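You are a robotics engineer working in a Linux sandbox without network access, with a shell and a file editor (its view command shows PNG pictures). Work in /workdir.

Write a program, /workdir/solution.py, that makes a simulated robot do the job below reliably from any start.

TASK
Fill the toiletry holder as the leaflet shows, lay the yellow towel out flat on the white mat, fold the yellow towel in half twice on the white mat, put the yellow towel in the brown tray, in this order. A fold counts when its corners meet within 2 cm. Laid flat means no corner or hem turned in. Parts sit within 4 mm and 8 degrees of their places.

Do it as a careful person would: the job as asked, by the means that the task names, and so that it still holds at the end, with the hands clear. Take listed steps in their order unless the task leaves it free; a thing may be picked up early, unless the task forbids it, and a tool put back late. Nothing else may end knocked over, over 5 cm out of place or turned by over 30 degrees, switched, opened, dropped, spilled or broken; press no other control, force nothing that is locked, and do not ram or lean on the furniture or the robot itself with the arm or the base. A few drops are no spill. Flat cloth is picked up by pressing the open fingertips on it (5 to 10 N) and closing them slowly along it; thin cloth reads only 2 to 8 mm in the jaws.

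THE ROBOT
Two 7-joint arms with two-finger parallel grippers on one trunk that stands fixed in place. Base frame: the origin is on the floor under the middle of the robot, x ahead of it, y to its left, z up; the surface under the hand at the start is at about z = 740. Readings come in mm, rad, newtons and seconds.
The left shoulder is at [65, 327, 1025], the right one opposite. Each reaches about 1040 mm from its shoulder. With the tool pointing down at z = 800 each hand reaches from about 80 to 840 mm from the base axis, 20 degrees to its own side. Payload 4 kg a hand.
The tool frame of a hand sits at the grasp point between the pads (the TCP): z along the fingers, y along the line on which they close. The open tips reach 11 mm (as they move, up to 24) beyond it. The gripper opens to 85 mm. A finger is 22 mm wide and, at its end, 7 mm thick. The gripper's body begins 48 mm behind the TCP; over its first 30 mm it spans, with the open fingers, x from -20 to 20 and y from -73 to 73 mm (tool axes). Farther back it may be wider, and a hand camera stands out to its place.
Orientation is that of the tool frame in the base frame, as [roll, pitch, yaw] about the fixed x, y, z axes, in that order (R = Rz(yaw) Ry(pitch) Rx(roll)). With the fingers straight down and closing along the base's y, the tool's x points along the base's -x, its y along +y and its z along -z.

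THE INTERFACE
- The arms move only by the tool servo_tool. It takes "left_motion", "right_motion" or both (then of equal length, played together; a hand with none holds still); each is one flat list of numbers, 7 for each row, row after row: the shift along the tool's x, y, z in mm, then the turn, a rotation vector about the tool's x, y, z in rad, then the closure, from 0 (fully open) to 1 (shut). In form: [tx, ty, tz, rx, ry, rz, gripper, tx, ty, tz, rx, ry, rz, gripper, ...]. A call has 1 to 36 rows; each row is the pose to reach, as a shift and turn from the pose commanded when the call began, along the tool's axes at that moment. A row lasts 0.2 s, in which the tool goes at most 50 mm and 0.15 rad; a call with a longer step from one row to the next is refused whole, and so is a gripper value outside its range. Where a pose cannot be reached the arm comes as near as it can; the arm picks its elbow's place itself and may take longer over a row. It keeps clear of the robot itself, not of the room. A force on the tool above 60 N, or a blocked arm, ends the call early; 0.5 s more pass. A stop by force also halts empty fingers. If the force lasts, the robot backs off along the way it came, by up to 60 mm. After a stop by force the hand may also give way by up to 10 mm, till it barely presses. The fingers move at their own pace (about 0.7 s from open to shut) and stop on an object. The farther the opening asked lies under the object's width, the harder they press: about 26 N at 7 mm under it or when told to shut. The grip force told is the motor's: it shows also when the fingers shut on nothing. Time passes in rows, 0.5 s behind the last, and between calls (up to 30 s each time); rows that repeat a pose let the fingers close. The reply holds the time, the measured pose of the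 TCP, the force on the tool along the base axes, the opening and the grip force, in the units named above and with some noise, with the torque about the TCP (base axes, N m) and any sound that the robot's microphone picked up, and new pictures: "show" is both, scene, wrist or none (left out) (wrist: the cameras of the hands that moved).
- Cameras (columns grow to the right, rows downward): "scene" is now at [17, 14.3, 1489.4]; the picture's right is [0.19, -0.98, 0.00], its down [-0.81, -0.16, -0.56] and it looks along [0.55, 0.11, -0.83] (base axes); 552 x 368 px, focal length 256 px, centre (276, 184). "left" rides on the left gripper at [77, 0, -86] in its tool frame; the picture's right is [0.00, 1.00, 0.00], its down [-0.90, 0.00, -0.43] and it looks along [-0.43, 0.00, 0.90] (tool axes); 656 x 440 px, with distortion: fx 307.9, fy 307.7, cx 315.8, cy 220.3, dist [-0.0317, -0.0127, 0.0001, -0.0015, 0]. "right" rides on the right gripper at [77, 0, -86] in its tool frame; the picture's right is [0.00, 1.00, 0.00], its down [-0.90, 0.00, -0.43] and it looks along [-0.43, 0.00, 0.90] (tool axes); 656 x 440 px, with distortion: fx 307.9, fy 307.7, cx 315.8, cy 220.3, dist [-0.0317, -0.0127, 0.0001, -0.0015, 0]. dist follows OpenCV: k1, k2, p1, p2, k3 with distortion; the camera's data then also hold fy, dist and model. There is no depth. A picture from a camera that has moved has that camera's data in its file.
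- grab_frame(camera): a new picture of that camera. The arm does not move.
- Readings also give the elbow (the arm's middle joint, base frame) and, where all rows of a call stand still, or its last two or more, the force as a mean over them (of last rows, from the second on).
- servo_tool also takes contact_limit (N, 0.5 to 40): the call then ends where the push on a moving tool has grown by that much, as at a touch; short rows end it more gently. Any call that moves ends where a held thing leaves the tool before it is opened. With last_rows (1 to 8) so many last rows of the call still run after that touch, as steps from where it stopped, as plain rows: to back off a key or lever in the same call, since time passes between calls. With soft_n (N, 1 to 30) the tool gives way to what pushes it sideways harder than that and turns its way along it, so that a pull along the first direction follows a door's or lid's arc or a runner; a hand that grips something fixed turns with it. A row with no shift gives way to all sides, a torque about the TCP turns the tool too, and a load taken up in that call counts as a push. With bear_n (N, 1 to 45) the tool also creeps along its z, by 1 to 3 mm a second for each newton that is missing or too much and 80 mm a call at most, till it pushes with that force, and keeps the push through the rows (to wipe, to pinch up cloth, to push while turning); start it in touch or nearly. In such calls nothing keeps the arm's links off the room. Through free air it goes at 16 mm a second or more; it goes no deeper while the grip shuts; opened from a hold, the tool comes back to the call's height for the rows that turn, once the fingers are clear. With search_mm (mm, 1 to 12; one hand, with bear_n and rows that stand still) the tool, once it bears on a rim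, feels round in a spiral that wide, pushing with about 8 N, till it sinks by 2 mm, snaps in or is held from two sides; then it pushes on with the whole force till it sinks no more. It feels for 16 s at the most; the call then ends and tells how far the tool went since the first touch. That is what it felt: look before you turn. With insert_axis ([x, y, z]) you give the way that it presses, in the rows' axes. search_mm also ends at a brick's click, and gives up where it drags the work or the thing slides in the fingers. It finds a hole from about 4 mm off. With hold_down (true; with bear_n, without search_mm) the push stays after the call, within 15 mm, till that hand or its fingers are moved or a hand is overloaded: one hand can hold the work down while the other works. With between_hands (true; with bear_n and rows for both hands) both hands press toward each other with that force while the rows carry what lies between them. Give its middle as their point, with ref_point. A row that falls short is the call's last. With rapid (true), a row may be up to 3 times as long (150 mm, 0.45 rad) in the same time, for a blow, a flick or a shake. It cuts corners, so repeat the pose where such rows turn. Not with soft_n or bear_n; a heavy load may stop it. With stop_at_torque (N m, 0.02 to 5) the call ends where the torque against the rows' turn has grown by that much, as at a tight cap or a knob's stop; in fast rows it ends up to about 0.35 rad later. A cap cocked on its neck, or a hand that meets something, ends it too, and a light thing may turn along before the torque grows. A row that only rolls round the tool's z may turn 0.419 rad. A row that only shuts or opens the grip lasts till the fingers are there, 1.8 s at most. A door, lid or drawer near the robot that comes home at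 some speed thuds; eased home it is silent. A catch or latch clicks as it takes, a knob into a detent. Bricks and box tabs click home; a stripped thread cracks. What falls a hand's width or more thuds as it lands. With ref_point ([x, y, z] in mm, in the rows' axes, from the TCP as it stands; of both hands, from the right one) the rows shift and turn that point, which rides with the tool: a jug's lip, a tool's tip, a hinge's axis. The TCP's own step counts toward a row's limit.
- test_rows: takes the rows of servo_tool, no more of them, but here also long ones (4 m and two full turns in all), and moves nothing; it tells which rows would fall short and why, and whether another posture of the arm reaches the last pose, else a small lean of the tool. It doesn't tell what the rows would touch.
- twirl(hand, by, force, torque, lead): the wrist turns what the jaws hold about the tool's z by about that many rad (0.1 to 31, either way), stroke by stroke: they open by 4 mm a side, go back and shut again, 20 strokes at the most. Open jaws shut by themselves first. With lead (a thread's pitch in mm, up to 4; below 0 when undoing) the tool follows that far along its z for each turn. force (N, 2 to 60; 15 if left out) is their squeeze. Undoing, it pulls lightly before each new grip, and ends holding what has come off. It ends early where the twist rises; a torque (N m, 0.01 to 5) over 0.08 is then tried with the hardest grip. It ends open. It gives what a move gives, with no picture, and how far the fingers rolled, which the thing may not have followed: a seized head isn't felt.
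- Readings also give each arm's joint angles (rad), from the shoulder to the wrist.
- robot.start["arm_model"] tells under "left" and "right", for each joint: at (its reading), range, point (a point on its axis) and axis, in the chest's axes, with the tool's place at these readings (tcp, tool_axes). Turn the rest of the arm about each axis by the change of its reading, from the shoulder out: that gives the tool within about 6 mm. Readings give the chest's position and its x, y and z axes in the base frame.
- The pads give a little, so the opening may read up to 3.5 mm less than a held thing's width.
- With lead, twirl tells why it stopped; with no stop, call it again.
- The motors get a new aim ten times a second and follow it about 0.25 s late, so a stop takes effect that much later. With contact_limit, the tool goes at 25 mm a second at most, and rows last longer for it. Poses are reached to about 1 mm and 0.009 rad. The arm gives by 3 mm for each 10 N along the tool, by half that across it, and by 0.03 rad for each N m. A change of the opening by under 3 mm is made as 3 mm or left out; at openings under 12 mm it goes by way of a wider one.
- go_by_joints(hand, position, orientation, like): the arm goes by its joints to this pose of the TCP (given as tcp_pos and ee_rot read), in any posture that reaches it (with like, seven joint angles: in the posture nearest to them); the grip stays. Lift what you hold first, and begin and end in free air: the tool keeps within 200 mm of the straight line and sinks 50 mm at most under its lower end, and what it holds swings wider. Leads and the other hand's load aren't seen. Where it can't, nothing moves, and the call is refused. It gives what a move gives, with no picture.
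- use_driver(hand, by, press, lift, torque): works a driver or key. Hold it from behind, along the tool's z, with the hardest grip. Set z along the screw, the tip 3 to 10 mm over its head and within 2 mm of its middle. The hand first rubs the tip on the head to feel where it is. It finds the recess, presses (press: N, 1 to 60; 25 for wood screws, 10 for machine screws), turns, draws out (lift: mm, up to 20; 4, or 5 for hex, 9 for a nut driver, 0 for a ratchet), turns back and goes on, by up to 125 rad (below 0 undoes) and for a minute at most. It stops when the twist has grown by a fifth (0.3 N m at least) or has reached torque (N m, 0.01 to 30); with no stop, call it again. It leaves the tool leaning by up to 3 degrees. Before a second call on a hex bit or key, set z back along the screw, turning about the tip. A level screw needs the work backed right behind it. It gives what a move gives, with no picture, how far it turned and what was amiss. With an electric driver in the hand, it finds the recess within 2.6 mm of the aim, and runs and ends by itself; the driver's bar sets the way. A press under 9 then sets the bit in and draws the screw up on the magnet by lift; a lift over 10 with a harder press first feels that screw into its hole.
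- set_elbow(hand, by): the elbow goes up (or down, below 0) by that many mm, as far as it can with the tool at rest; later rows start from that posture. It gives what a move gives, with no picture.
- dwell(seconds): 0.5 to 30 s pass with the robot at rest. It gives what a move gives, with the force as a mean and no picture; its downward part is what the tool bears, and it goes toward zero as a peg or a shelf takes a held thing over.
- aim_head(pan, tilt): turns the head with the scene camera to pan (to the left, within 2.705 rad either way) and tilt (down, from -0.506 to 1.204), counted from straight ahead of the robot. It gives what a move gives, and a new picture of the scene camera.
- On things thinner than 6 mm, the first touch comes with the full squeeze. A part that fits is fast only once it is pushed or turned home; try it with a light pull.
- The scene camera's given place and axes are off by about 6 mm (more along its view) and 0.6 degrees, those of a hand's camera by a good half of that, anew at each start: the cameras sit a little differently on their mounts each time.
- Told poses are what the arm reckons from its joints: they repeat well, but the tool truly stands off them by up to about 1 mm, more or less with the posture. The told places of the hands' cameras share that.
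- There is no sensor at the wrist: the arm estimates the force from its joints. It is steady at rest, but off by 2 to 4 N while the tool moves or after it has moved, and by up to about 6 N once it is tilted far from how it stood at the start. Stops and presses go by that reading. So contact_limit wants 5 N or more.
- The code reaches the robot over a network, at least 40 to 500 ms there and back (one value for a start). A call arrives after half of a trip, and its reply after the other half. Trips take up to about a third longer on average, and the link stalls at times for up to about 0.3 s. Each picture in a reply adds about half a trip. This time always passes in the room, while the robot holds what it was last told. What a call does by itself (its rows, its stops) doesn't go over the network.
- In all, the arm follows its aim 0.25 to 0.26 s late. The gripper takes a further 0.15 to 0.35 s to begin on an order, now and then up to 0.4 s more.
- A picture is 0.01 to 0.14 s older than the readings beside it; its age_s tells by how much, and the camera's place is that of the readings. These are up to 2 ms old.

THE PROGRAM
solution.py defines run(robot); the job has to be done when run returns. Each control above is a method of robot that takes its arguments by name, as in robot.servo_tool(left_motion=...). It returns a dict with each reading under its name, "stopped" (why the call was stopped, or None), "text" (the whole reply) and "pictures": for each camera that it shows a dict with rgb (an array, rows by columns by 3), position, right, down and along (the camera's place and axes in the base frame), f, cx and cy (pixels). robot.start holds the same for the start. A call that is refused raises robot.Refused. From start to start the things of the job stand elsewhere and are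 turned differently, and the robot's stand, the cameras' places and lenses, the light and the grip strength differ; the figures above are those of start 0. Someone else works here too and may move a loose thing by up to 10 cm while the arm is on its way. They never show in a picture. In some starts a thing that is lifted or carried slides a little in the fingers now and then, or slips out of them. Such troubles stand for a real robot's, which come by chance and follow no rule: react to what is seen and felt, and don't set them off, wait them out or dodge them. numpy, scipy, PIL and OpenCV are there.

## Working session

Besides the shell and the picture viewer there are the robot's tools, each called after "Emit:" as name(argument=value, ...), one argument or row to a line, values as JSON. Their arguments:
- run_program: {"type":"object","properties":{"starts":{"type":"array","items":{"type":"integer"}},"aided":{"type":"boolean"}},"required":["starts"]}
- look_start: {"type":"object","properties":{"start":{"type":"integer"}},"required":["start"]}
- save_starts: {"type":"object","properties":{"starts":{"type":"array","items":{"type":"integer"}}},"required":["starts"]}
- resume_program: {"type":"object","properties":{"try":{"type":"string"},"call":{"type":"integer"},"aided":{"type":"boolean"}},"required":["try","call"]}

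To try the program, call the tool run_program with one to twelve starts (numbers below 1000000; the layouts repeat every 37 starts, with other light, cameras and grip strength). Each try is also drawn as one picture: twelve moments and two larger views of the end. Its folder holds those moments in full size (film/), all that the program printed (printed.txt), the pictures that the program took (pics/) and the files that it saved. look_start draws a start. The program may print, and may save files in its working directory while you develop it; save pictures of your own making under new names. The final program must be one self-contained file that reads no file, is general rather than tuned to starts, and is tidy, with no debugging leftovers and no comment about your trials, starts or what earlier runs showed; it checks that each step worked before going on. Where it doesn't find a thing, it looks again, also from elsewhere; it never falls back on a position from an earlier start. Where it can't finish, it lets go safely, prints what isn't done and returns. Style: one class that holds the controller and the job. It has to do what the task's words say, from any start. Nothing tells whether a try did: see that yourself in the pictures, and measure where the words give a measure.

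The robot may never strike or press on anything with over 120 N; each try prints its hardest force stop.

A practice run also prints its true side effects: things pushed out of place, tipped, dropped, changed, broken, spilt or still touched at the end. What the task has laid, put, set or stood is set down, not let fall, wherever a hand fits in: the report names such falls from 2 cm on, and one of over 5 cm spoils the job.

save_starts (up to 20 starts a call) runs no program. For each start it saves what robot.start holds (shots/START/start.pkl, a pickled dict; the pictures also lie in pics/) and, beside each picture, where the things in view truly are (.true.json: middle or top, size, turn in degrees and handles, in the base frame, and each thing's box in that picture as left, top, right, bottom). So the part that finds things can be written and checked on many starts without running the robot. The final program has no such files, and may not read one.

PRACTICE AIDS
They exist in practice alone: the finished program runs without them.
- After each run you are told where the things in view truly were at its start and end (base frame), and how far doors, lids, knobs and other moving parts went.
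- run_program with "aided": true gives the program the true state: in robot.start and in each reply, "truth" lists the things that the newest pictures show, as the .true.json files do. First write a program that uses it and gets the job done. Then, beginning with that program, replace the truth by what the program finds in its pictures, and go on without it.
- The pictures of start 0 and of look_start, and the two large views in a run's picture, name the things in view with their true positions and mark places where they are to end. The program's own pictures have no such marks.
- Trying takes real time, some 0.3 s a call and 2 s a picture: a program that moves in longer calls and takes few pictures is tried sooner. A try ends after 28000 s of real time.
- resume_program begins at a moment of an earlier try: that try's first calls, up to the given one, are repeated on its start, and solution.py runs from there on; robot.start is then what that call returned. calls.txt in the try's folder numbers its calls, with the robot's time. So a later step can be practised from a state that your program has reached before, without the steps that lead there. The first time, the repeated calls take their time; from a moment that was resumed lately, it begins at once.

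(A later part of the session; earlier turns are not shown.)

```bash
cd /workdir && cat src/d_holder.py; cat /tmp/src_bak_046/g_fold.py
```

```text
    # ---------------------------------------------------------------- looking around

    def make_room(self, hand):
        """Park the other hand."""
        other = HANDS[hand == "left"]
        side = 1 if other == "left" else -1
        park = np.array([430, 480 * side, 1030, 90 * side, 0, 0, self.opening[other]], float)
        if np.linalg.norm(self.pose(other)[:3] - park[:3]) > 20:
            self.travel(other, park)

    def search(self, names):
        """Look over the table from one place after another until all the named things are seen."""
        for name in names:
            self.seen.pop(name, None)
        for hand, x, y, yaw in (("left", 560, 460, 90), ("left", 520, 600, 60), ("left", 600, 280, 90),
                                ("left", 430, 380, 0), ("left", 700, 450, 20), ("left", 560, 120, 45),
                                ("left", 480, 720, 90), ("right", 560, -150, -60), ("right", 560, -420, -60)):
            self.make_room(hand)
            self.travel(hand, self.within_reach(hand, np.array([x, y, 1090, yaw, 0, 0, self.opening[hand]], float)))
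            view = self.look(hand)
            for name in names:
                known = self.seen.get(name, {"merit": 1.05})["merit"]
                thing = known < 1.5 and self.find(view, name)
                if thing and thing["merit"] > known:
                    self.seen[name] = thing
            if all(name in self.seen for name in names):
                return
        raise Setback("not found: " + ", ".join(name for name in names if name not in self.seen))

    def inspect(self, name, stance):
        """Look at a thing from right above it, following it if it has been moved. Returns the view."""
        for _ in range(5):
            if name not in self.seen:
                self.search([name])
            place = self.seen[name]["place"]
            pose = stance(self.seen[name])
            self.travel("left", self.within_reach("left", self.changed(
                self.over("left", place, 1010, pose[3], pose[4:6]), opening=pose[6])))
            view = self.look("left")
            thing = self.find(view, name, place)
            if thing is None:
                del self.seen[name]
                continue
            self.seen[name] = thing
            if np.linalg.norm(thing["place"][:2] - place[:2]) < 30:
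                return view
        raise Setback(f"lost sight of the {name}")

    def calibrate(self, hand, name):
        """Learn how a hand's camera sits, and just where a thing is, by rolling the hand above it."""
        for _ in range(3):
            if name not in self.seen:
                self.search([name])
            self.make_room(hand)
            place = self.seen.pop(name)["place"]
            views = []
            for roll in (-90, 0, 90):
                yaw = bearing(place - SHOULDER[hand]) + roll
                self.travel(hand, self.within_reach(hand, np.array([*place[:2], 880, yaw, 0, 0, FULL_OPENING])), 880)
                views.append(self.look(hand))
            sights = [sight for sight in (self.find(view, name, place) for view in views) if sight]
            if len(sights) > 1:
                self.seen[name] = thing = sights[-1]
                if np.ptp([sight["place"] for sight in sights], axis=0).max() < 25:
                    for reaches in ((20, 12, 6), (6, 3, 2.5)):
                        thing = self.fit(views, name, self.grounded(name, thing), (20, 20, 0.1, 1, 1, 10), reaches,
                                         calibrate=True)
                    if thing["support"] > 0.6:
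                        self.seen[name] = thing
                        return
                    self.mount[hand] = np.zeros(6)
        raise Setback(f"could not measure the {name}")

    # ---------------------------------------------------------------- filling the holder

    def track_holder(self, view):
        """Update the holder's place, and that of the parts in it. Tells whether it stands where it was expected."""
        holder = self.fit([view], "holder", self.seen["holder"], (3, 3, 0.1, 0.05, 0.05, 2), (5, 3, 2.5))
        if holder["support"] > 0.55:
            self.seen["holder"] = holder
            self.seen.update({name: self.seat(name) for name in self.filled})
        return holder["support"] > 0.55

    def view_holder(self):
        """Look at the holder from high above, following it if it has been moved. Returns the view."""
        for _ in range(4):
            place, lengthwise = self.seen["holder"]["place"], self.seen["holder"]["turn"][:, 0]
            self.travel("left", self.within_reach("left", self.over("left", place, 1080, 90)))
            view = self.look("left")
            if self.track_holder(view):
                return view
            for name in self.filled:
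                self.seen.pop(name, None)
            holder = self.find(view, "holder", place, 220)
            if holder is None:
                self.search(["holder"])
                holder = self.seen["holder"]
            else:
                holder = self.fit([view], "holder", holder, (5, 5, 1, 1, 1, 3), (4, 2.5))
            if self.filled and holder["turn"][:, 0] @ lengthwise < 0:
                holder["turn"] = holder["turn"] @ turn(180 * UP)
            self.seen["holder"] = self.grounded("holder", holder)
            self.seen.update({name: self.seat(name) for name in self.filled})
        raise Setback("the holder does not stay in place")

    def seat(self, name, height=-RECESS_DEPTH, roll=0):
        """A part's place and turn when its foot is this high above the rim of its recess."""
        holder = self.seen["holder"]
        middle = HOLDER_SIZE[2] / 2 + height + self.shapes[name][-1][:, 2].max()
        return {"place": holder["place"] + holder["turn"] @ [*LEAFLET[name], middle], "roll": roll,
                "turn": holder["turn"] @ turn(roll * UP)}

    def is_seated(self, view, name):
        seat = self.seat(name)
        part = self.fit([view], name, seat, (4, 4, 1, 2, 2, 4))
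        return part["support"] > 0.35 and np.linalg.norm(part["place"] - seat["place"]) < 5

    @staticmethod
    def stands(thing):
        return thing["turn"][2, 2] > 0.7

    def merit(self, pose, name):
        """How well the left hand can stand at a pose and rise from it; 0 is as good as need be."""
        reach = min(self.slack("left", self.changed(pose, lift * UP)) for lift in (0, 110))
        return min(reach, 0) * 20 + min(reach - 15, 0) * 0.1 + min(self.clearance(pose, [name]) - 6, 0)

    def grips(self, name, thing):
        """Poses that take a part, the handiest first: by its top if it stands, from its top's side if it lies."""
        place, axis = thing["place"], thing["turn"][:, 2]
        opening = 42
        if not self.stands(thing):
            body = self.shapes[name][0] @ thing["turn"].T
            opening = np.ptp(body @ unit(np.cross(axis, UP))) + 24
            floor = max(place[2] - min(np.ptp(body[:, 2]) / 2, 25), TABLE)
            options = [(np.append(place[:2] + 4 * heading(top), floor + 4 + abs(lean) / 5 + abs(aside) / 3),
                        top + skew + side, -lean * heading(top + skew) + aside * heading(top + skew + 90))
                       for skew in (0, -22, 22) for aside in (0, -12, 12)
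                       for lean in (40, 30, 50, 15, 0, -20, -35, -50) for side in (0, 180)
                       for top in bearing(axis) + np.array([0, 180] if name == "soap" else [0])]
        elif name == "soap":
            ends = [heading(bearing(thing["turn"][:, 0]) + end) for end in (0, 180)]
            options = [(place + [*(-10 * end), 8], bearing(end), lean * end)
                       for lean in (12, 20, 4, 28, -12, 36, -20, -28, -36) for end in ends]
        else:
            outward = unit((place - SHOULDER["left"])[:2])
            options = [(place + 25 * UP, yaw, (0, 0)) for yaw in (90, 120, -90)] + [
                (place + 28 * UP, bearing(outward), lean * outward) for lean in (20, 26, 32, 38, 44)]
        return [self.pose_at("left", tips, frame([0, 0, 0, yaw, *lean]), opening) for tips, yaw, lean in options]

    def carried(self, held, goal):
        """The hand's pose that brings a held part to a goal."""
        change = goal["turn"] @ held["turn"].T
        grip = held["grip"]
        return self.pose_at("left", goal["place"] + change @ (grip[:3] - held["place"]), change @ frame(grip), grip[6])

    def resting_places(self, name, thing):
        """Ways to leave a part on a free spot of the mat: upright, or else lying with its top toward the arm."""
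        others = [other["place"][:2] for key, other in self.seen.items() if key not in (name, "mat")]
        spots = [self.seen["mat"]["place"][:2] + [x, y] for x in (0, -60, 50) for y in (0, -80)]
        spot = max(spots, key=lambda spot: min(min(np.linalg.norm(spot - other) for other in others), 260))
        turns = [(turn(roll * UP), 0) for roll in range(0, 360, 20)]
        if name == "soap" and not self.stands(thing):
            turns += [(upright @ turn((180, 0, 0)), 0) for upright, _ in turns]
        if not self.stands(thing):
            home = bearing(SHOULDER["left"][:2] - spot) - bearing(thing["turn"][:, 2])
            turns += [(turn((home + off) * UP) @ thing["turn"], 25 + abs(off) / 10) for off in range(-90, 91, 30)]
        return [{"turn": rest, "cost": cost,
                 "place": self.grounded(name, {"place": spot, "turn": rest})["place"] + MAT_SIZE[2] * UP}
                for rest, cost in turns]

    def destinations(self, name, thing):
        if not self.stands(thing):
            return self.resting_places(name, thing)
        return [self.seat(name, roll=roll) for roll in range(0, 360, 180 if name == "soap" else 20)]

    def best_goal(self, name, held, goals):
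        """The goal to which the hand brings a held part best, and its merit."""
        def merit(goal):
            pose = self.changed(self.carried(held, goal), opening=held["width"] + 8)
            lean = np.linalg.norm(pose[4:6])
            backward = -pose[4:6] @ unit((pose[:3] - SHOULDER["left"])[:2])
            return (self.merit(pose, name) - goal.get("cost", 0) - abs(pose[3] - held["grip"][3]) / 200
                    - max(backward - 25, 0) - 3 * max(lean - 65, 0))

        return max(((goal, merit(goal)) for goal in goals), key=lambda option: option[1])

    def best_grip(self, name, thing):
        best, goals = (None, -np.inf), self.destinations(name, thing)
        for rank, grip in enumerate(self.grips(name, thing)):
            merit = self.merit(grip, name) * 3 - 0.15 * min(rank, 50 + rank / 4)
            if merit > best[1]:
                merit += self.best_goal(name, dict(thing, grip=grip, width=grip[6] - 21), goals)[1]
                best = max(best, (grip, merit), key=lambda option: option[1])
        if best[1] < -150:
            raise Setback(f"the hand cannot get at the {name}")
        return best[0]

    def take(self, name):
        """Pick a part up and note how it sits in the hand."""
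        above = self.inspect(name, lambda thing: self.best_grip(name, thing) if self.stands(thing)
                             else np.array([0, 0, 0, 90, 0, 0, FULL_OPENING]))
        thing = self.seen[name]
        grip = self.best_grip(name, thing)
        self.travel("left", self.changed(grip, 42 * UP), 860 if self.stands(thing) else 925)
        close = self.look("left")
        check = self.fit([close], name, thing, (5, 5, 0.3, 0.1, 0.1, 5))
        if check["support"] < 0.3 or np.linalg.norm(check["place"] - thing["place"]) > 6:
            raise Setback(f"the {name} has moved")
        thing = self.fit([above, close], name, thing, (5, 5, 1, 0.1, 0.1, 5), (3, 2.5))
        grip = min(self.grips(name, thing), key=lambda pose: np.linalg.norm(pose - grip))
        self.move({"left": [self.changed(grip, 22 * UP)]}, step=5, rest=0, contact_limit=8)
        self.follow({"left": [grip]}, step=4, contact_limit=8)
        if self.pose("left")[2] > grip[2] + 6:
            raise Setback(f"something is in the way of the {name}")
        self.set_opening("left", 13)
        grip = self.pose("left")
        sideways = frame(grip)[:, 1]
        if not self.stands(thing):
            skew = wrap(bearing(sideways) - bearing(thing["turn"][:, 2]) - 90, 180)
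        else:
            skew = wrap(bearing(sideways) - bearing(thing["turn"][:, 1]), 180) if name == "soap" else 0
        rest = turn(skew * UP) @ thing["turn"]
        pinched = self.shapes[name][-1 if self.stands(thing) else 0] @ rest.T
        if abs(self.width("left") - np.ptp(pinched[:, :2] @ unit(sideways[:2]))) > 6:
            raise Setback(f"missed the {name}")
        self.held = {"name": name, "grip": grip, "width": self.width("left"), "turn": rest,
                     "place": thing["place"] + sideways * ((grip[:3] - thing["place"]) @ sideways)}
        view = self.look("left")
        points, normals = self.outline(view, name, self.held["place"], self.held["turn"])
        pixels = self.project(view, self.held["place"] + points @ self.held["turn"].T)
        offset, weight = self.edges(view, name, pixels, normals, 6)
        ends = (weight > 0.5) & (abs(normals[:, 1]) > 0.7) & (points[:, 2] > 20)
        self.held["marks"] = ((pixels + offset[:, None] * normals)[ends], normals[ends])

    def holds_part(self):
        return self.held is not None and self.width("left") > self.held["width"] - 5

    def check_hold(self, view):
        """Make sure that the part still sits in the fingers as it did when they closed."""
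        held, now = self.held, self.pose("left")
        if not self.holds_part():
            raise Setback(f"the {held['name']} has slipped out")
        change = frame(now) @ frame(held["grip"]).T
        self.seen[held["name"]] = {"place": now[:3] + change @ (held["place"] - held["grip"][:3]),
                                   "turn": change @ held["turn"]}
        if len(held["marks"][0]) > 4:
            offset, weight = self.edges(view, held["name"], *held["marks"], 16)
            if (weight > 0.5).sum() > 2 and np.median(abs(offset[weight > 0.5])) > 3:
                raise Setback(f"the {held['name']} has slid in the fingers")

    def insert(self):
        """Carry the held part to the holder and set it into its recess."""
        def pose(height):
            return self.carried(self.held, self.seat(name, height, roll))

        def is_in():
            return self.pose("left")[2] < pose(-RECESS_DEPTH / 2)[2]

        def in_line():
            view = self.look("left")
            self.check_hold(view)
            return self.track_holder(view)

        name = self.held["name"]
        for _ in range(4):
            roll = self.best_goal(name, self.held, self.destinations(name, self.held))[0]["roll"]
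            self.travel("left", pose(85))
            if in_line():
                self.move({"left": [pose(22)]}, step=25)
                if in_line():
                    break
            del self.seen[name]
            self.view_holder()
        else:
            raise Setback("the holder does not stay in place")
        self.follow({"left": [pose(5)]}, step=4, rest=2, contact_limit=8)
        self.follow({"left": [pose(-RECESS_DEPTH - 12)]}, step=2.5, rest=0, contact_limit=7)
        down = (frame(self.pose("left")).T @ -self.seen["holder"]["turn"][:, 2]).tolist()
        for feel in ({}, {"search_mm": 6}):
            if self.holds_part() and not is_in():
                self.play({"left": [self.pose("left")] * 12}, bear_n=10, insert_axis=down, **feel)
        if not is_in():
            raise Setback(f"the {name} does not go in")
        if self.pose("left")[2] > pose(3 - RECESS_DEPTH)[2]:
            self.follow({"left": [self.changed(self.pose("left"), -14 * UP)]}, step=2.5, rest=0, contact_limit=8)
        self.release_part()

    def release_part(self):
        self.set_opening("left", min(self.held["width"] + (8 if self.held["name"] == "soap" else 12), FULL_OPENING))
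        self.held = None
        self.move({"left": [self.changed(self.pose("left"), z=885)]}, step=25)

    def set_down(self):
        """Set the held part down on the mat, upright if the grip allows."""
        name, now = self.held["name"], self.pose("left")
        self.move({"left": [self.within_reach("left", self.changed(now, z=max(now[2], 935)))]}, step=25)
        goal = self.best_goal(name, self.held, self.resting_places(name, self.held))[0]
        pose = self.carried(self.held, goal)
        self.travel("left", self.changed(pose, 30 * UP), 935)
        self.follow({"left": [self.changed(pose, -8 * UP)]}, step=2.5, rest=0, contact_limit=6)
        self.release_part()
        self.seen[name] = goal

    def free_left_hand(self):
        """After a setback: set down what is still held, and rise."""
        if self.holds_part():
            try:
                return self.set_down()
            except Setback:
                if self.holds_part():
                    raise
        self.held = None
        self.set_opening("left", min(max(self.width("left") + 8, 42), FULL_OPENING))
        now = self.pose("left")
        self.move({"left": [self.within_reach("left", self.changed(now, z=max(now[2], 925)))]}, step=25)

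    def place_part(self, name):
        for _ in range(10):
            try:
                self.take(name)
                if not self.stands(self.held):
                    self.set_down()
                    continue
                self.insert()
                self.seen[name] = self.seat(name)
                view = self.look("left")
                if not self.track_holder(view):
                    view = self.view_holder()
            except Setback as setback:
                print(f"Trying again: {setback}.")
                self.free_left_hand()
                view = self.view_holder()
            if self.is_seated(view, name):
                self.filled.append(name)
                self.seen[name] = self.seat(name)
                return
        raise Setback(f"the {name} could not be put into the holder")

    def room_on_mat(self):
        """How far to the left of the mat's middle the holder begins."""
        holder = self.seen["holder"]
        return (holder["place"] + self.shapes["holder"][0] @ holder["turn"].T - self.seen["mat"]["place"])[:, 1].min()

    def nudge_holder(self, distance):
        """Push the holder to the left with the two fingertips, one on each side of its middle."""
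        holder = self.seen["holder"]
        touches = []
        for x in (28, -28):
            line = np.array([[x, y, 0] for y in range(-120, 0)])
            inside = (abs(line @ holder["turn"]) <= np.array(HOLDER_SIZE) / 2).all(1)
            touches.append((holder["place"] + line[inside.argmax()])[:2])
        inward = across(unit(touches[0] - touches[1]))
        touch = np.array([*(np.mean(touches, 0) - 11 * inward), TABLE + 8, bearing(-inward), *(15 * inward),
                          min(np.linalg.norm(touches[0] - touches[1]), FULL_OPENING)])
        before, after = (self.changed(touch, [0, y, 0]) for y in (-16, distance))
        self.travel("left", self.changed(before, [*(-20 * inward), 70]))
        if self.track_holder(self.look("left")):
            self.move({"left": [self.changed(before, 20 * UP), before]}, step=10, rest=0, contact_limit=10)
            self.move({"left": [after]}, step=5, contact_limit=25)
            self.seen["holder"] = dict(holder, place=holder["place"] + [0, distance, 0])
            self.move({"left": [self.changed(after, [*(-15 * inward), 0]), self.changed(after, [*(-30 * inward), 110])]})

    def clear_mat(self):
        """Shift the holder, by no more than a few centimetres, if it stands in the towel's way."""
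        room = self.room_on_mat()
        goal = self.seen["holder"]["place"][1] + max(min(195 - room, 43), 125 - room)
        for _ in range(3):
            distance = goal - self.seen["holder"]["place"][1]
            if distance > 12:
                self.nudge_holder(distance)
                self.view_holder()

    def fill_holder(self):
        self.search(["holder", "mat", *LEAFLET])
        self.calibrate("left", "holder")
        cleared = False
        for _ in range(3):
            for name in LEAFLET:
                if name not in self.filled:
                    self.place_part(name)
            if not cleared:
                self.clear_mat()
                cleared = True
            view = self.view_holder()
            self.filled = [name for name in LEAFLET if self.is_seated(view, name)]
            if len(self.filled) == len(LEAFLET):
                return
        raise Setback("not all parts are in the holder")

    # ---------------------------------------------------------------- folding the towel

    def corner_near(self, view, expected, outward):
        """The towel's corner that points outward near where it is expected."""
        outline = self.silhouette(view, expected, 45)
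        near = [] if outline is None else outline[np.linalg.norm(outline - expected, axis=1) < 40]
        if len(near) < 20:
            raise Setback("the towel has slid away")
        return near[(near @ outward).argmax()] + 1.5 * outward

    def fold(self, outline, layers):
        """Carry a hem over onto the opposite one: the left hem of the flat towel, the near end of the strip."""
        def stage(middle, z, lean, opening=0.0):
            poses = self.abreast(middle, TABLE + z, bearing(way), apart, bearing(way) + 90, lean, opening)
            if layers == 2:
                poses["left"][4:6] -= 12 * across(way)
                poses["right"][3:6] += [-180, *(12 * across(way))]
            return poses

        # The second fold pushes its inner layer out; the first one allows for half of that by a shear.
        inset, short, shear, lean = {1: (12, 35, 9, 0), 2: (19, 29, 0, 10)}[layers]
        level = 9 + 10 * layers
        left, right, right_goal, left_goal = np.roll(self.corners(outline), -1 - layers, 0)
        way = across(unit(right - left))
        apart = max(np.linalg.norm(left - right) - 2 * inset, 108)
        start, goal = right + (inset + apart / 2) * across(way), (left_goal + right_goal) / 2
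        self.pinch(stage(start + 16 * way, 4 * layers, 3 + 3 * layers, 38), outline)
        self.haul([stage(start + share * (goal - start), z, tilt)
                   for share, z, tilt in ((0.07, 35, 6), (0.27, 80, 5), (0.51, 125, 0), (0.72, 85, 0))], step=20, rest=2)
        left_goal = self.corner_near(self.look("left"), left_goal, way + across(way))
        right_goal = self.corner_near(self.look("right"), right_goal, way - across(way))
        way = across(unit(right_goal - left_goal))
        goal = (left_goal + right_goal) / 2 if layers == 1 else right_goal + (inset + apart / 2) * across(way)
        goal += shear * across(way) - short * way
        self.haul([stage(goal - 10 * way, level + 15, lean / 2), stage(goal, level, lean)], step=20)
        self.carry([stage(goal, level, lean, 50)] * 3, rest=0)
        # The open fingers smooth the hem forward before they rise.
        self.carry([stage(goal + s * way, level + z, 6 + 3 * layers, 50) for s, z in ((15, 0), (58, 0), (64, 21))],
                   step=12, rest=0)
        self.carry([{hand: self.changed(self.pose(hand), z=900) for hand in HANDS}])
        self.towel = (3 * (left_goal + right_goal) + left + right) / 8
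```

```bash
cd /workdir && cat dev/x_g.py; cat dev/grips.py; cat dev/spr.py; cat dev/gaps.py; cat dev/sum.sh; grep -h "n3 " runs/050*/log.txt | grep -v ' | ' | head -5 | cut -c1-200
```

```text
TRACE=[]
def wg(j): return '/'.join('%.1f,%.0f'%(j.width(h),j.state[h+'_grip_force']) for h in HANDS)
def gather(j,grips,tail):
    grips=j.arrange(grips,pinching=True)
    j.carry([{h:j.changed(g,z=z) for h,g in grips.items()} for z in (790,)])
    j.move({h:[j.changed(g,14*UP)] for h,g in grips.items()},step=20,rest=0)
    j.follow({h:[g] for h,g in grips.items()},step=5,contact_limit=7)
    op=[40]*3+list(np.linspace(40,13,8))+tail
    j.play({h:[j.changed(j.pose(h),0.3*(i%2)*UP,opening=o) for i,o in enumerate(op)] for h in grips},bear_n=8); return wg(j)
def grip(j,os,**k): j.play({h:[j.changed(j.pose(h),0.3*(i%2)*UP,opening=o) for i,o in enumerate(os)] for h in HANDS},**k); return wg(j)
def main(j):
    m=j.seen['mat']['place'][:2]
    for k,after in enumerate(([[0]*3,[12]*3+[0]*4,[12]*3+[0]*4],)*2+([[0]*3,[18]*3+[0]*4,[18]*3+[0]*4],)*2+([[0]*3,[9]*3,[0]*4],)*2):
        s=gather(j,{h:np.array([*(m+[-110+40*k,9+125*sd]),744,90*sd,0,0,40]) for h,sd in zip(HANDS,(1,-1))},[0]*3)
        for o in after: s+=' > %d: '%o[0]+grip(j,o)
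        j.carry([{h:j.changed(j.pose(h),z=775) for h in HANDS}]); s+=' up '+wg(j); j.carry([{h:j.changed(j.pose(h),z=748) for h in HANDS}],step=15)
        grip(j,[45]*4); j.carry([{h:j.changed(j.pose(h),z=790) for h in HANDS}]); log('VAR',s)
import re,sys
for f in sys.argv[1:]:
    L=[l for l in open(f) if re.match(r'\d+ servo',l)]; out=[]
    for i,l in enumerate(L):
        if "'bear_n': 8" in l:
            out.append(l.split()[0]+': '+' > '.join('/'.join('%.0f,%.0f'%(float(w),float(g)) for w,g in re.findall(r' w([\d.]+) g([\d.]+)',m)) for m in L[i:i+4]))
    print(f.split('/')[1]); print('\n'.join(out))
# spr.py logs : one line for each spread
import re,sys,numpy as np
for f in sys.argv[1:]:
    print(f.split('/')[1]); T=None; cur=None
    for l in open(f):
        if 'TOWEL' in l: T=np.array(eval(l[l.index('['):l.rindex(']')+1]))
        if 'can_carry' in l and l.rstrip().endswith('True'):
            G=[np.array(m.split(),float) for m in re.findall(r'(?:left|right): \[([^\]]*)\]',l)[:2]]
            cur=' '.join('%s(%s,%d)'%(g[[0,1,3]].astype(int).tolist(),'ABCD'[np.linalg.norm(T[:,:2]-g[:2],axis=1).argmin()],np.linalg.norm(T[:,:2]-g[:2],axis=1).min()) for g in G).replace(', ',',')
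        elif cur and re.match(r'\d+ servo',l):
            wg='/'.join('%.0f,%.0f'%(float(w),float(g)) for w,g in re.findall(r' w([\d.]+) g([\d.]+)',l)); P=re.findall(r' p\[(.*?)\]',l)
            if 'bear_n' in l: cur+=' @%s %s'%(l.split()[0],wg)
            if "'contact_limit': 6" in l: cur+=' | st %.0f %s'%(np.linalg.norm(np.subtract(eval(P[0]),eval(P[1]))),wg)
            if 'left the tool' in l or 'held thing' in l: cur+=' LOST'+l.split()[0]
        elif cur and 'SAY' in l: cur+=' '+l.strip()[18:50]
        elif cur and 'OUT' in l: print('  ',cur,'->',l.split('area ')[1][:4]); cur=None
# gaps.py logs : corner offsets after each step, relative to the bottom layer
import re,sys,numpy as np
for f in sys.argv[1:]:
    T=None; out=[]
    for l in open(f):
        if 'TOWEL' in l: T=np.array(eval(l[l.index('['):l.rindex(']')+1]))
        if 'OUT' in l and T is not None:
            D=np.linalg.norm(T[:,None,:2]-T[:,:2],axis=2); g=np.sort(D[np.triu_indices(4,1)])
            if g[1]<40 and g[2]>230:
                s='F1'
                for P in (T[np.argsort(T[:,0])[:2]],T[np.argsort(T[:,0])[2:]]):
                    P=P[np.argsort(P[:,2])]; s+=' %s'%(P[1]-P[0]).tolist()
                out.append(s)
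            elif g[-1]<50:
                P=T[np.argsort(T[:,2])]; out.append('F2 '+' '.join(str(p.tolist()) for p in P[1:]-P[0])+' max %.0f/%.0f'%(g[-1],np.linalg.norm(T[:,None]-T,axis=2).max()))
    print(f.split('/')[1],' | '.join(out).replace(', ',','))
#!/bin/bash
for f in /workdir/runs/$1*/log.txt; do echo "== $(basename $(dirname $f)) $(grep -E '^[0-9]+ ' $f | tail -1 | awk '{print $1, $NF"s"}')"; grep -E "OUT|SAY|CLEAR|Setback:|Error|Refused" $f | grep -v "raise " | sed 's/\.\([] ]\)/\1/g; s/  */ /g; s/, /,/g' | cut -c1-${2:-200}; done
101 servo  r n3 p[540.1, 40.8, 799.7] F[-1.9, 0.8, -0.1] w49.5 g0.1  219.4 19
104 servo  r n3 p[546.7, 42.2, 777.6] F[-1.8, 0.4, 6.8] w10.5 g19.1  226.6 44
108 servo  r n3 p[504.0, 54.8, 779.9] F[-2.4, -0.1, 0.1] w59.7 g0.0  234.9 75
116 servo  r n3 p[510.6, 55.1, 799.5] F[-1.6, 0.6, 0.4] w50.7 g0.0  254.2 100
119 servo  r n3 p[517.1, 58.5, 778.0] F[0.1, 0.7, 5.4] w11.3 g21.8  262.1 133
```

```bash
cd /workdir && ls runs | tail -30; for f in runs/052*/log.txt; do echo $f; grep -v " test " $f | cut -c1-220 | head -24; break; done
```

```text
036_start0
037_start0
038_start0
039_start0
040_start0
041_start0
042_start0
043_start0
043_start25
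043_start27
043_start31
043_start33
043_start6
044_start0
044_start25
044_start27
044_start31
044_start33
044_start6
045_start0
046_start1
046_start2
046_start33
046_start8
047_start2
048_start2
049_start2
050_start2
051_start2
052_start2
runs/052_start2/log.txt
43 servo  l n27 p[415.8, 234.6, 813.7] F[-1.4, -0.4, 0.2] w41.3 g0.0 | r n27 p[416.0, -16.5, 813.5] F[-0.7, 1.0, -0.6] w41.7 g0.1  118.5 5
44 servo  l n2 p[415.5, 234.0, 781.8] F[-0.7, -1.8, -0.2] w41.3 g0.1 | r n2 p[414.0, -16.1, 781.3] F[-0.4, 0.6, -0.2] w41.7 g0.0  119.5 7
45 servo {'contact_limit': 7} l n4 p[414.6, 234.0, 769.1] F[-1.1, -1.0, 1.6] w41.3 g0.3 | r n4 p[416.3, -14.9, 769.2] F[0.4, -0.1, 2.1] w39.8 g0.0  121.7 13
46 servo {'bear_n': 8} l n14 p[415.6, 233.7, 769.3] F[-1.2, -1.5, 6.4] w5.9 g5.2 | r n14 p[416.8, -13.9, 769.7] F[-2.7, -0.6, 8.0] w5.9 g8.5  130.1 50
47 servo  l n3 p[415.6, 233.7, 769.3] F[-1.6, -1.3, 6.6] w5.9 g4.6 | r n3 p[416.8, -13.9, 769.6] F[-2.7, -0.5, 7.9] w5.9 g8.3  131.3 56
48 servo  l n7 p[415.2, 233.6, 769.3] F[-0.9, -1.5, 6.9] w4.7 g13.3 | r n7 p[416.9, -14.2, 769.6] F[-0.1, 0.2, 7.4] w4.7 g21.8  136.0 78
49 servo  l n7 p[415.4, 233.8, 769.2] F[-0.9, 0.2, 6.5] w4.3 g21.5 | r n7 p[417.1, -14.3, 769.6] F[-1.9, 0.6, 8.1] w4.7 g21.9  140.4 94
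50 servo  l n2 p[415.0, 233.8, 795.7] F[-1.2, 0.1, -0.9] w3.9 g22.0 | r n2 p[416.2, -15.0, 795.1] F[-1.1, 1.2, -0.3] w4.7 g21.5  141.5 99
51 servo  l n3 p[414.9, 234.0, 771.9] F[-2.0, 0.0, 1.2] w3.9 g21.6 | r n3 p[416.0, -15.6, 771.9] F[-1.0, 0.6, 1.8] w4.7 g21.9  142.7 104
52 servo  l n4 p[414.9, 234.0, 772.1] F[-2.0, 0.0, 0.9] w45.6 g0.1 | r n4 p[416.0, -15.6, 771.9] F[-0.9, 0.6, 1.2] w44.9 g0.0  144.7 108
53 servo  l n3 p[414.5, 233.9, 814.2] F[-0.8, -0.8, -1.1] w45.6 g0.0 | r n3 p[416.4, -15.2, 814.3] F[-0.4, -0.2, -0.5] w44.9 g0.1  145.9 110
VAR 5.9,5/5.9,8 > 0: 5.9,5/5.9,8 > 12: 4.7,13/4.7,22 > 12: 4.3,22/4.7,22 up 3.9,22/4.7,22
54 servo  l n2 p[455.3, 234.2, 814.0] F[-1.2, -0.1, -0.9] w40.6 g0.0 | r n2 p[455.3, -16.1, 814.1] F[-2.2, 0.4, -0.6] w39.8 g0.1  147.5 112
55 servo  l n2 p[455.4, 234.3, 781.6] F[-1.2, -0.1, 1.0] w40.6 g0.0 | r n2 p[454.6, -15.6, 781.5] F[0.5, 0.4, 0.9] w39.8 g0.0  148.5 113
56 servo {'contact_limit': 7} l n4 p[455.0, 233.8, 768.8] F[-0.7, -0.1, 1.9] w40.6 g0.3 | r n4 p[455.0, -15.6, 769.1] F[0.8, 0.8, 0.4] w39.8 g0.2  149.9 117
57 servo {'bear_n': 8} l n14 p[456.0, 233.6, 769.3] F[-2.0, -1.5, 8.1] w5.9 g7.9 | r n14 p[456.4, -15.3, 769.8] F[-1.4, 0.8, 7.8] w6.2 g7.8  158.5 150
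58 servo  l n3 p[456.0, 233.6, 769.3] F[-2.1, -1.6, 8.1] w5.9 g7.9 | r n3 p[456.4, -15.3, 769.8] F[-1.4, 0.8, 7.8] w6.2 g7.3  159.7 158
59 servo  l n7 p[455.9, 233.9, 769.3] F[-0.7, -0.6, 7.7] w4.7 g21.5 | r n7 p[456.3, -15.4, 769.6] F[-1.4, 0.4, 6.6] w4.3 g20.9  164.4 175
60 servo  l n7 p[456.1, 233.7, 769.3] F[-1.5, -0.8, 9.2] w4.7 g21.8 | r n7 p[456.1, -15.4, 769.6] F[0.0, 0.5, 6.2] w4.3 g22.3  168.6 193
61 servo  l n2 p[454.5, 234.4, 794.2] F[0.0, -1.0, -1.3] w4.3 g22.1 | r n2 p[455.2, -16.2, 795.0] F[-2.1, 1.0, 0.2] w4.3 g21.6  169.6 199
62 servo  l n3 p[455.1, 234.4, 772.7] F[-1.2, 0.3, 0.9] w4.3 g22.3 | r n3 p[455.7, -15.9, 771.9] F[-1.2, -0.1, 0.6] w4.3 g22.3  170.8 205
63 servo  l n4 p[455.2, 234.4, 772.8] F[-1.0, 0.4, 0.7] w44.5 g0.1 | r n4 p[455.7, -15.9, 772.0] F[-1.2, -0.2, 0.0] w44.9 g0.1  172.9 210
64 servo  l n2 p[454.9, 233.7, 814.0] F[-1.5, -0.4, -1.0] w44.5 g0.1 | r n2 p[455.5, -15.8, 814.6] F[0.2, 1.1, 0.8] w44.9 g0.0  173.9 212
VAR 5.9,8/6.2,8 > 0: 5.9,8/6.2,7 > 12: 4.7,22/4.3,21 > 12: 4.7,22/4.3,22 up 4.3,22/4.3,22
```

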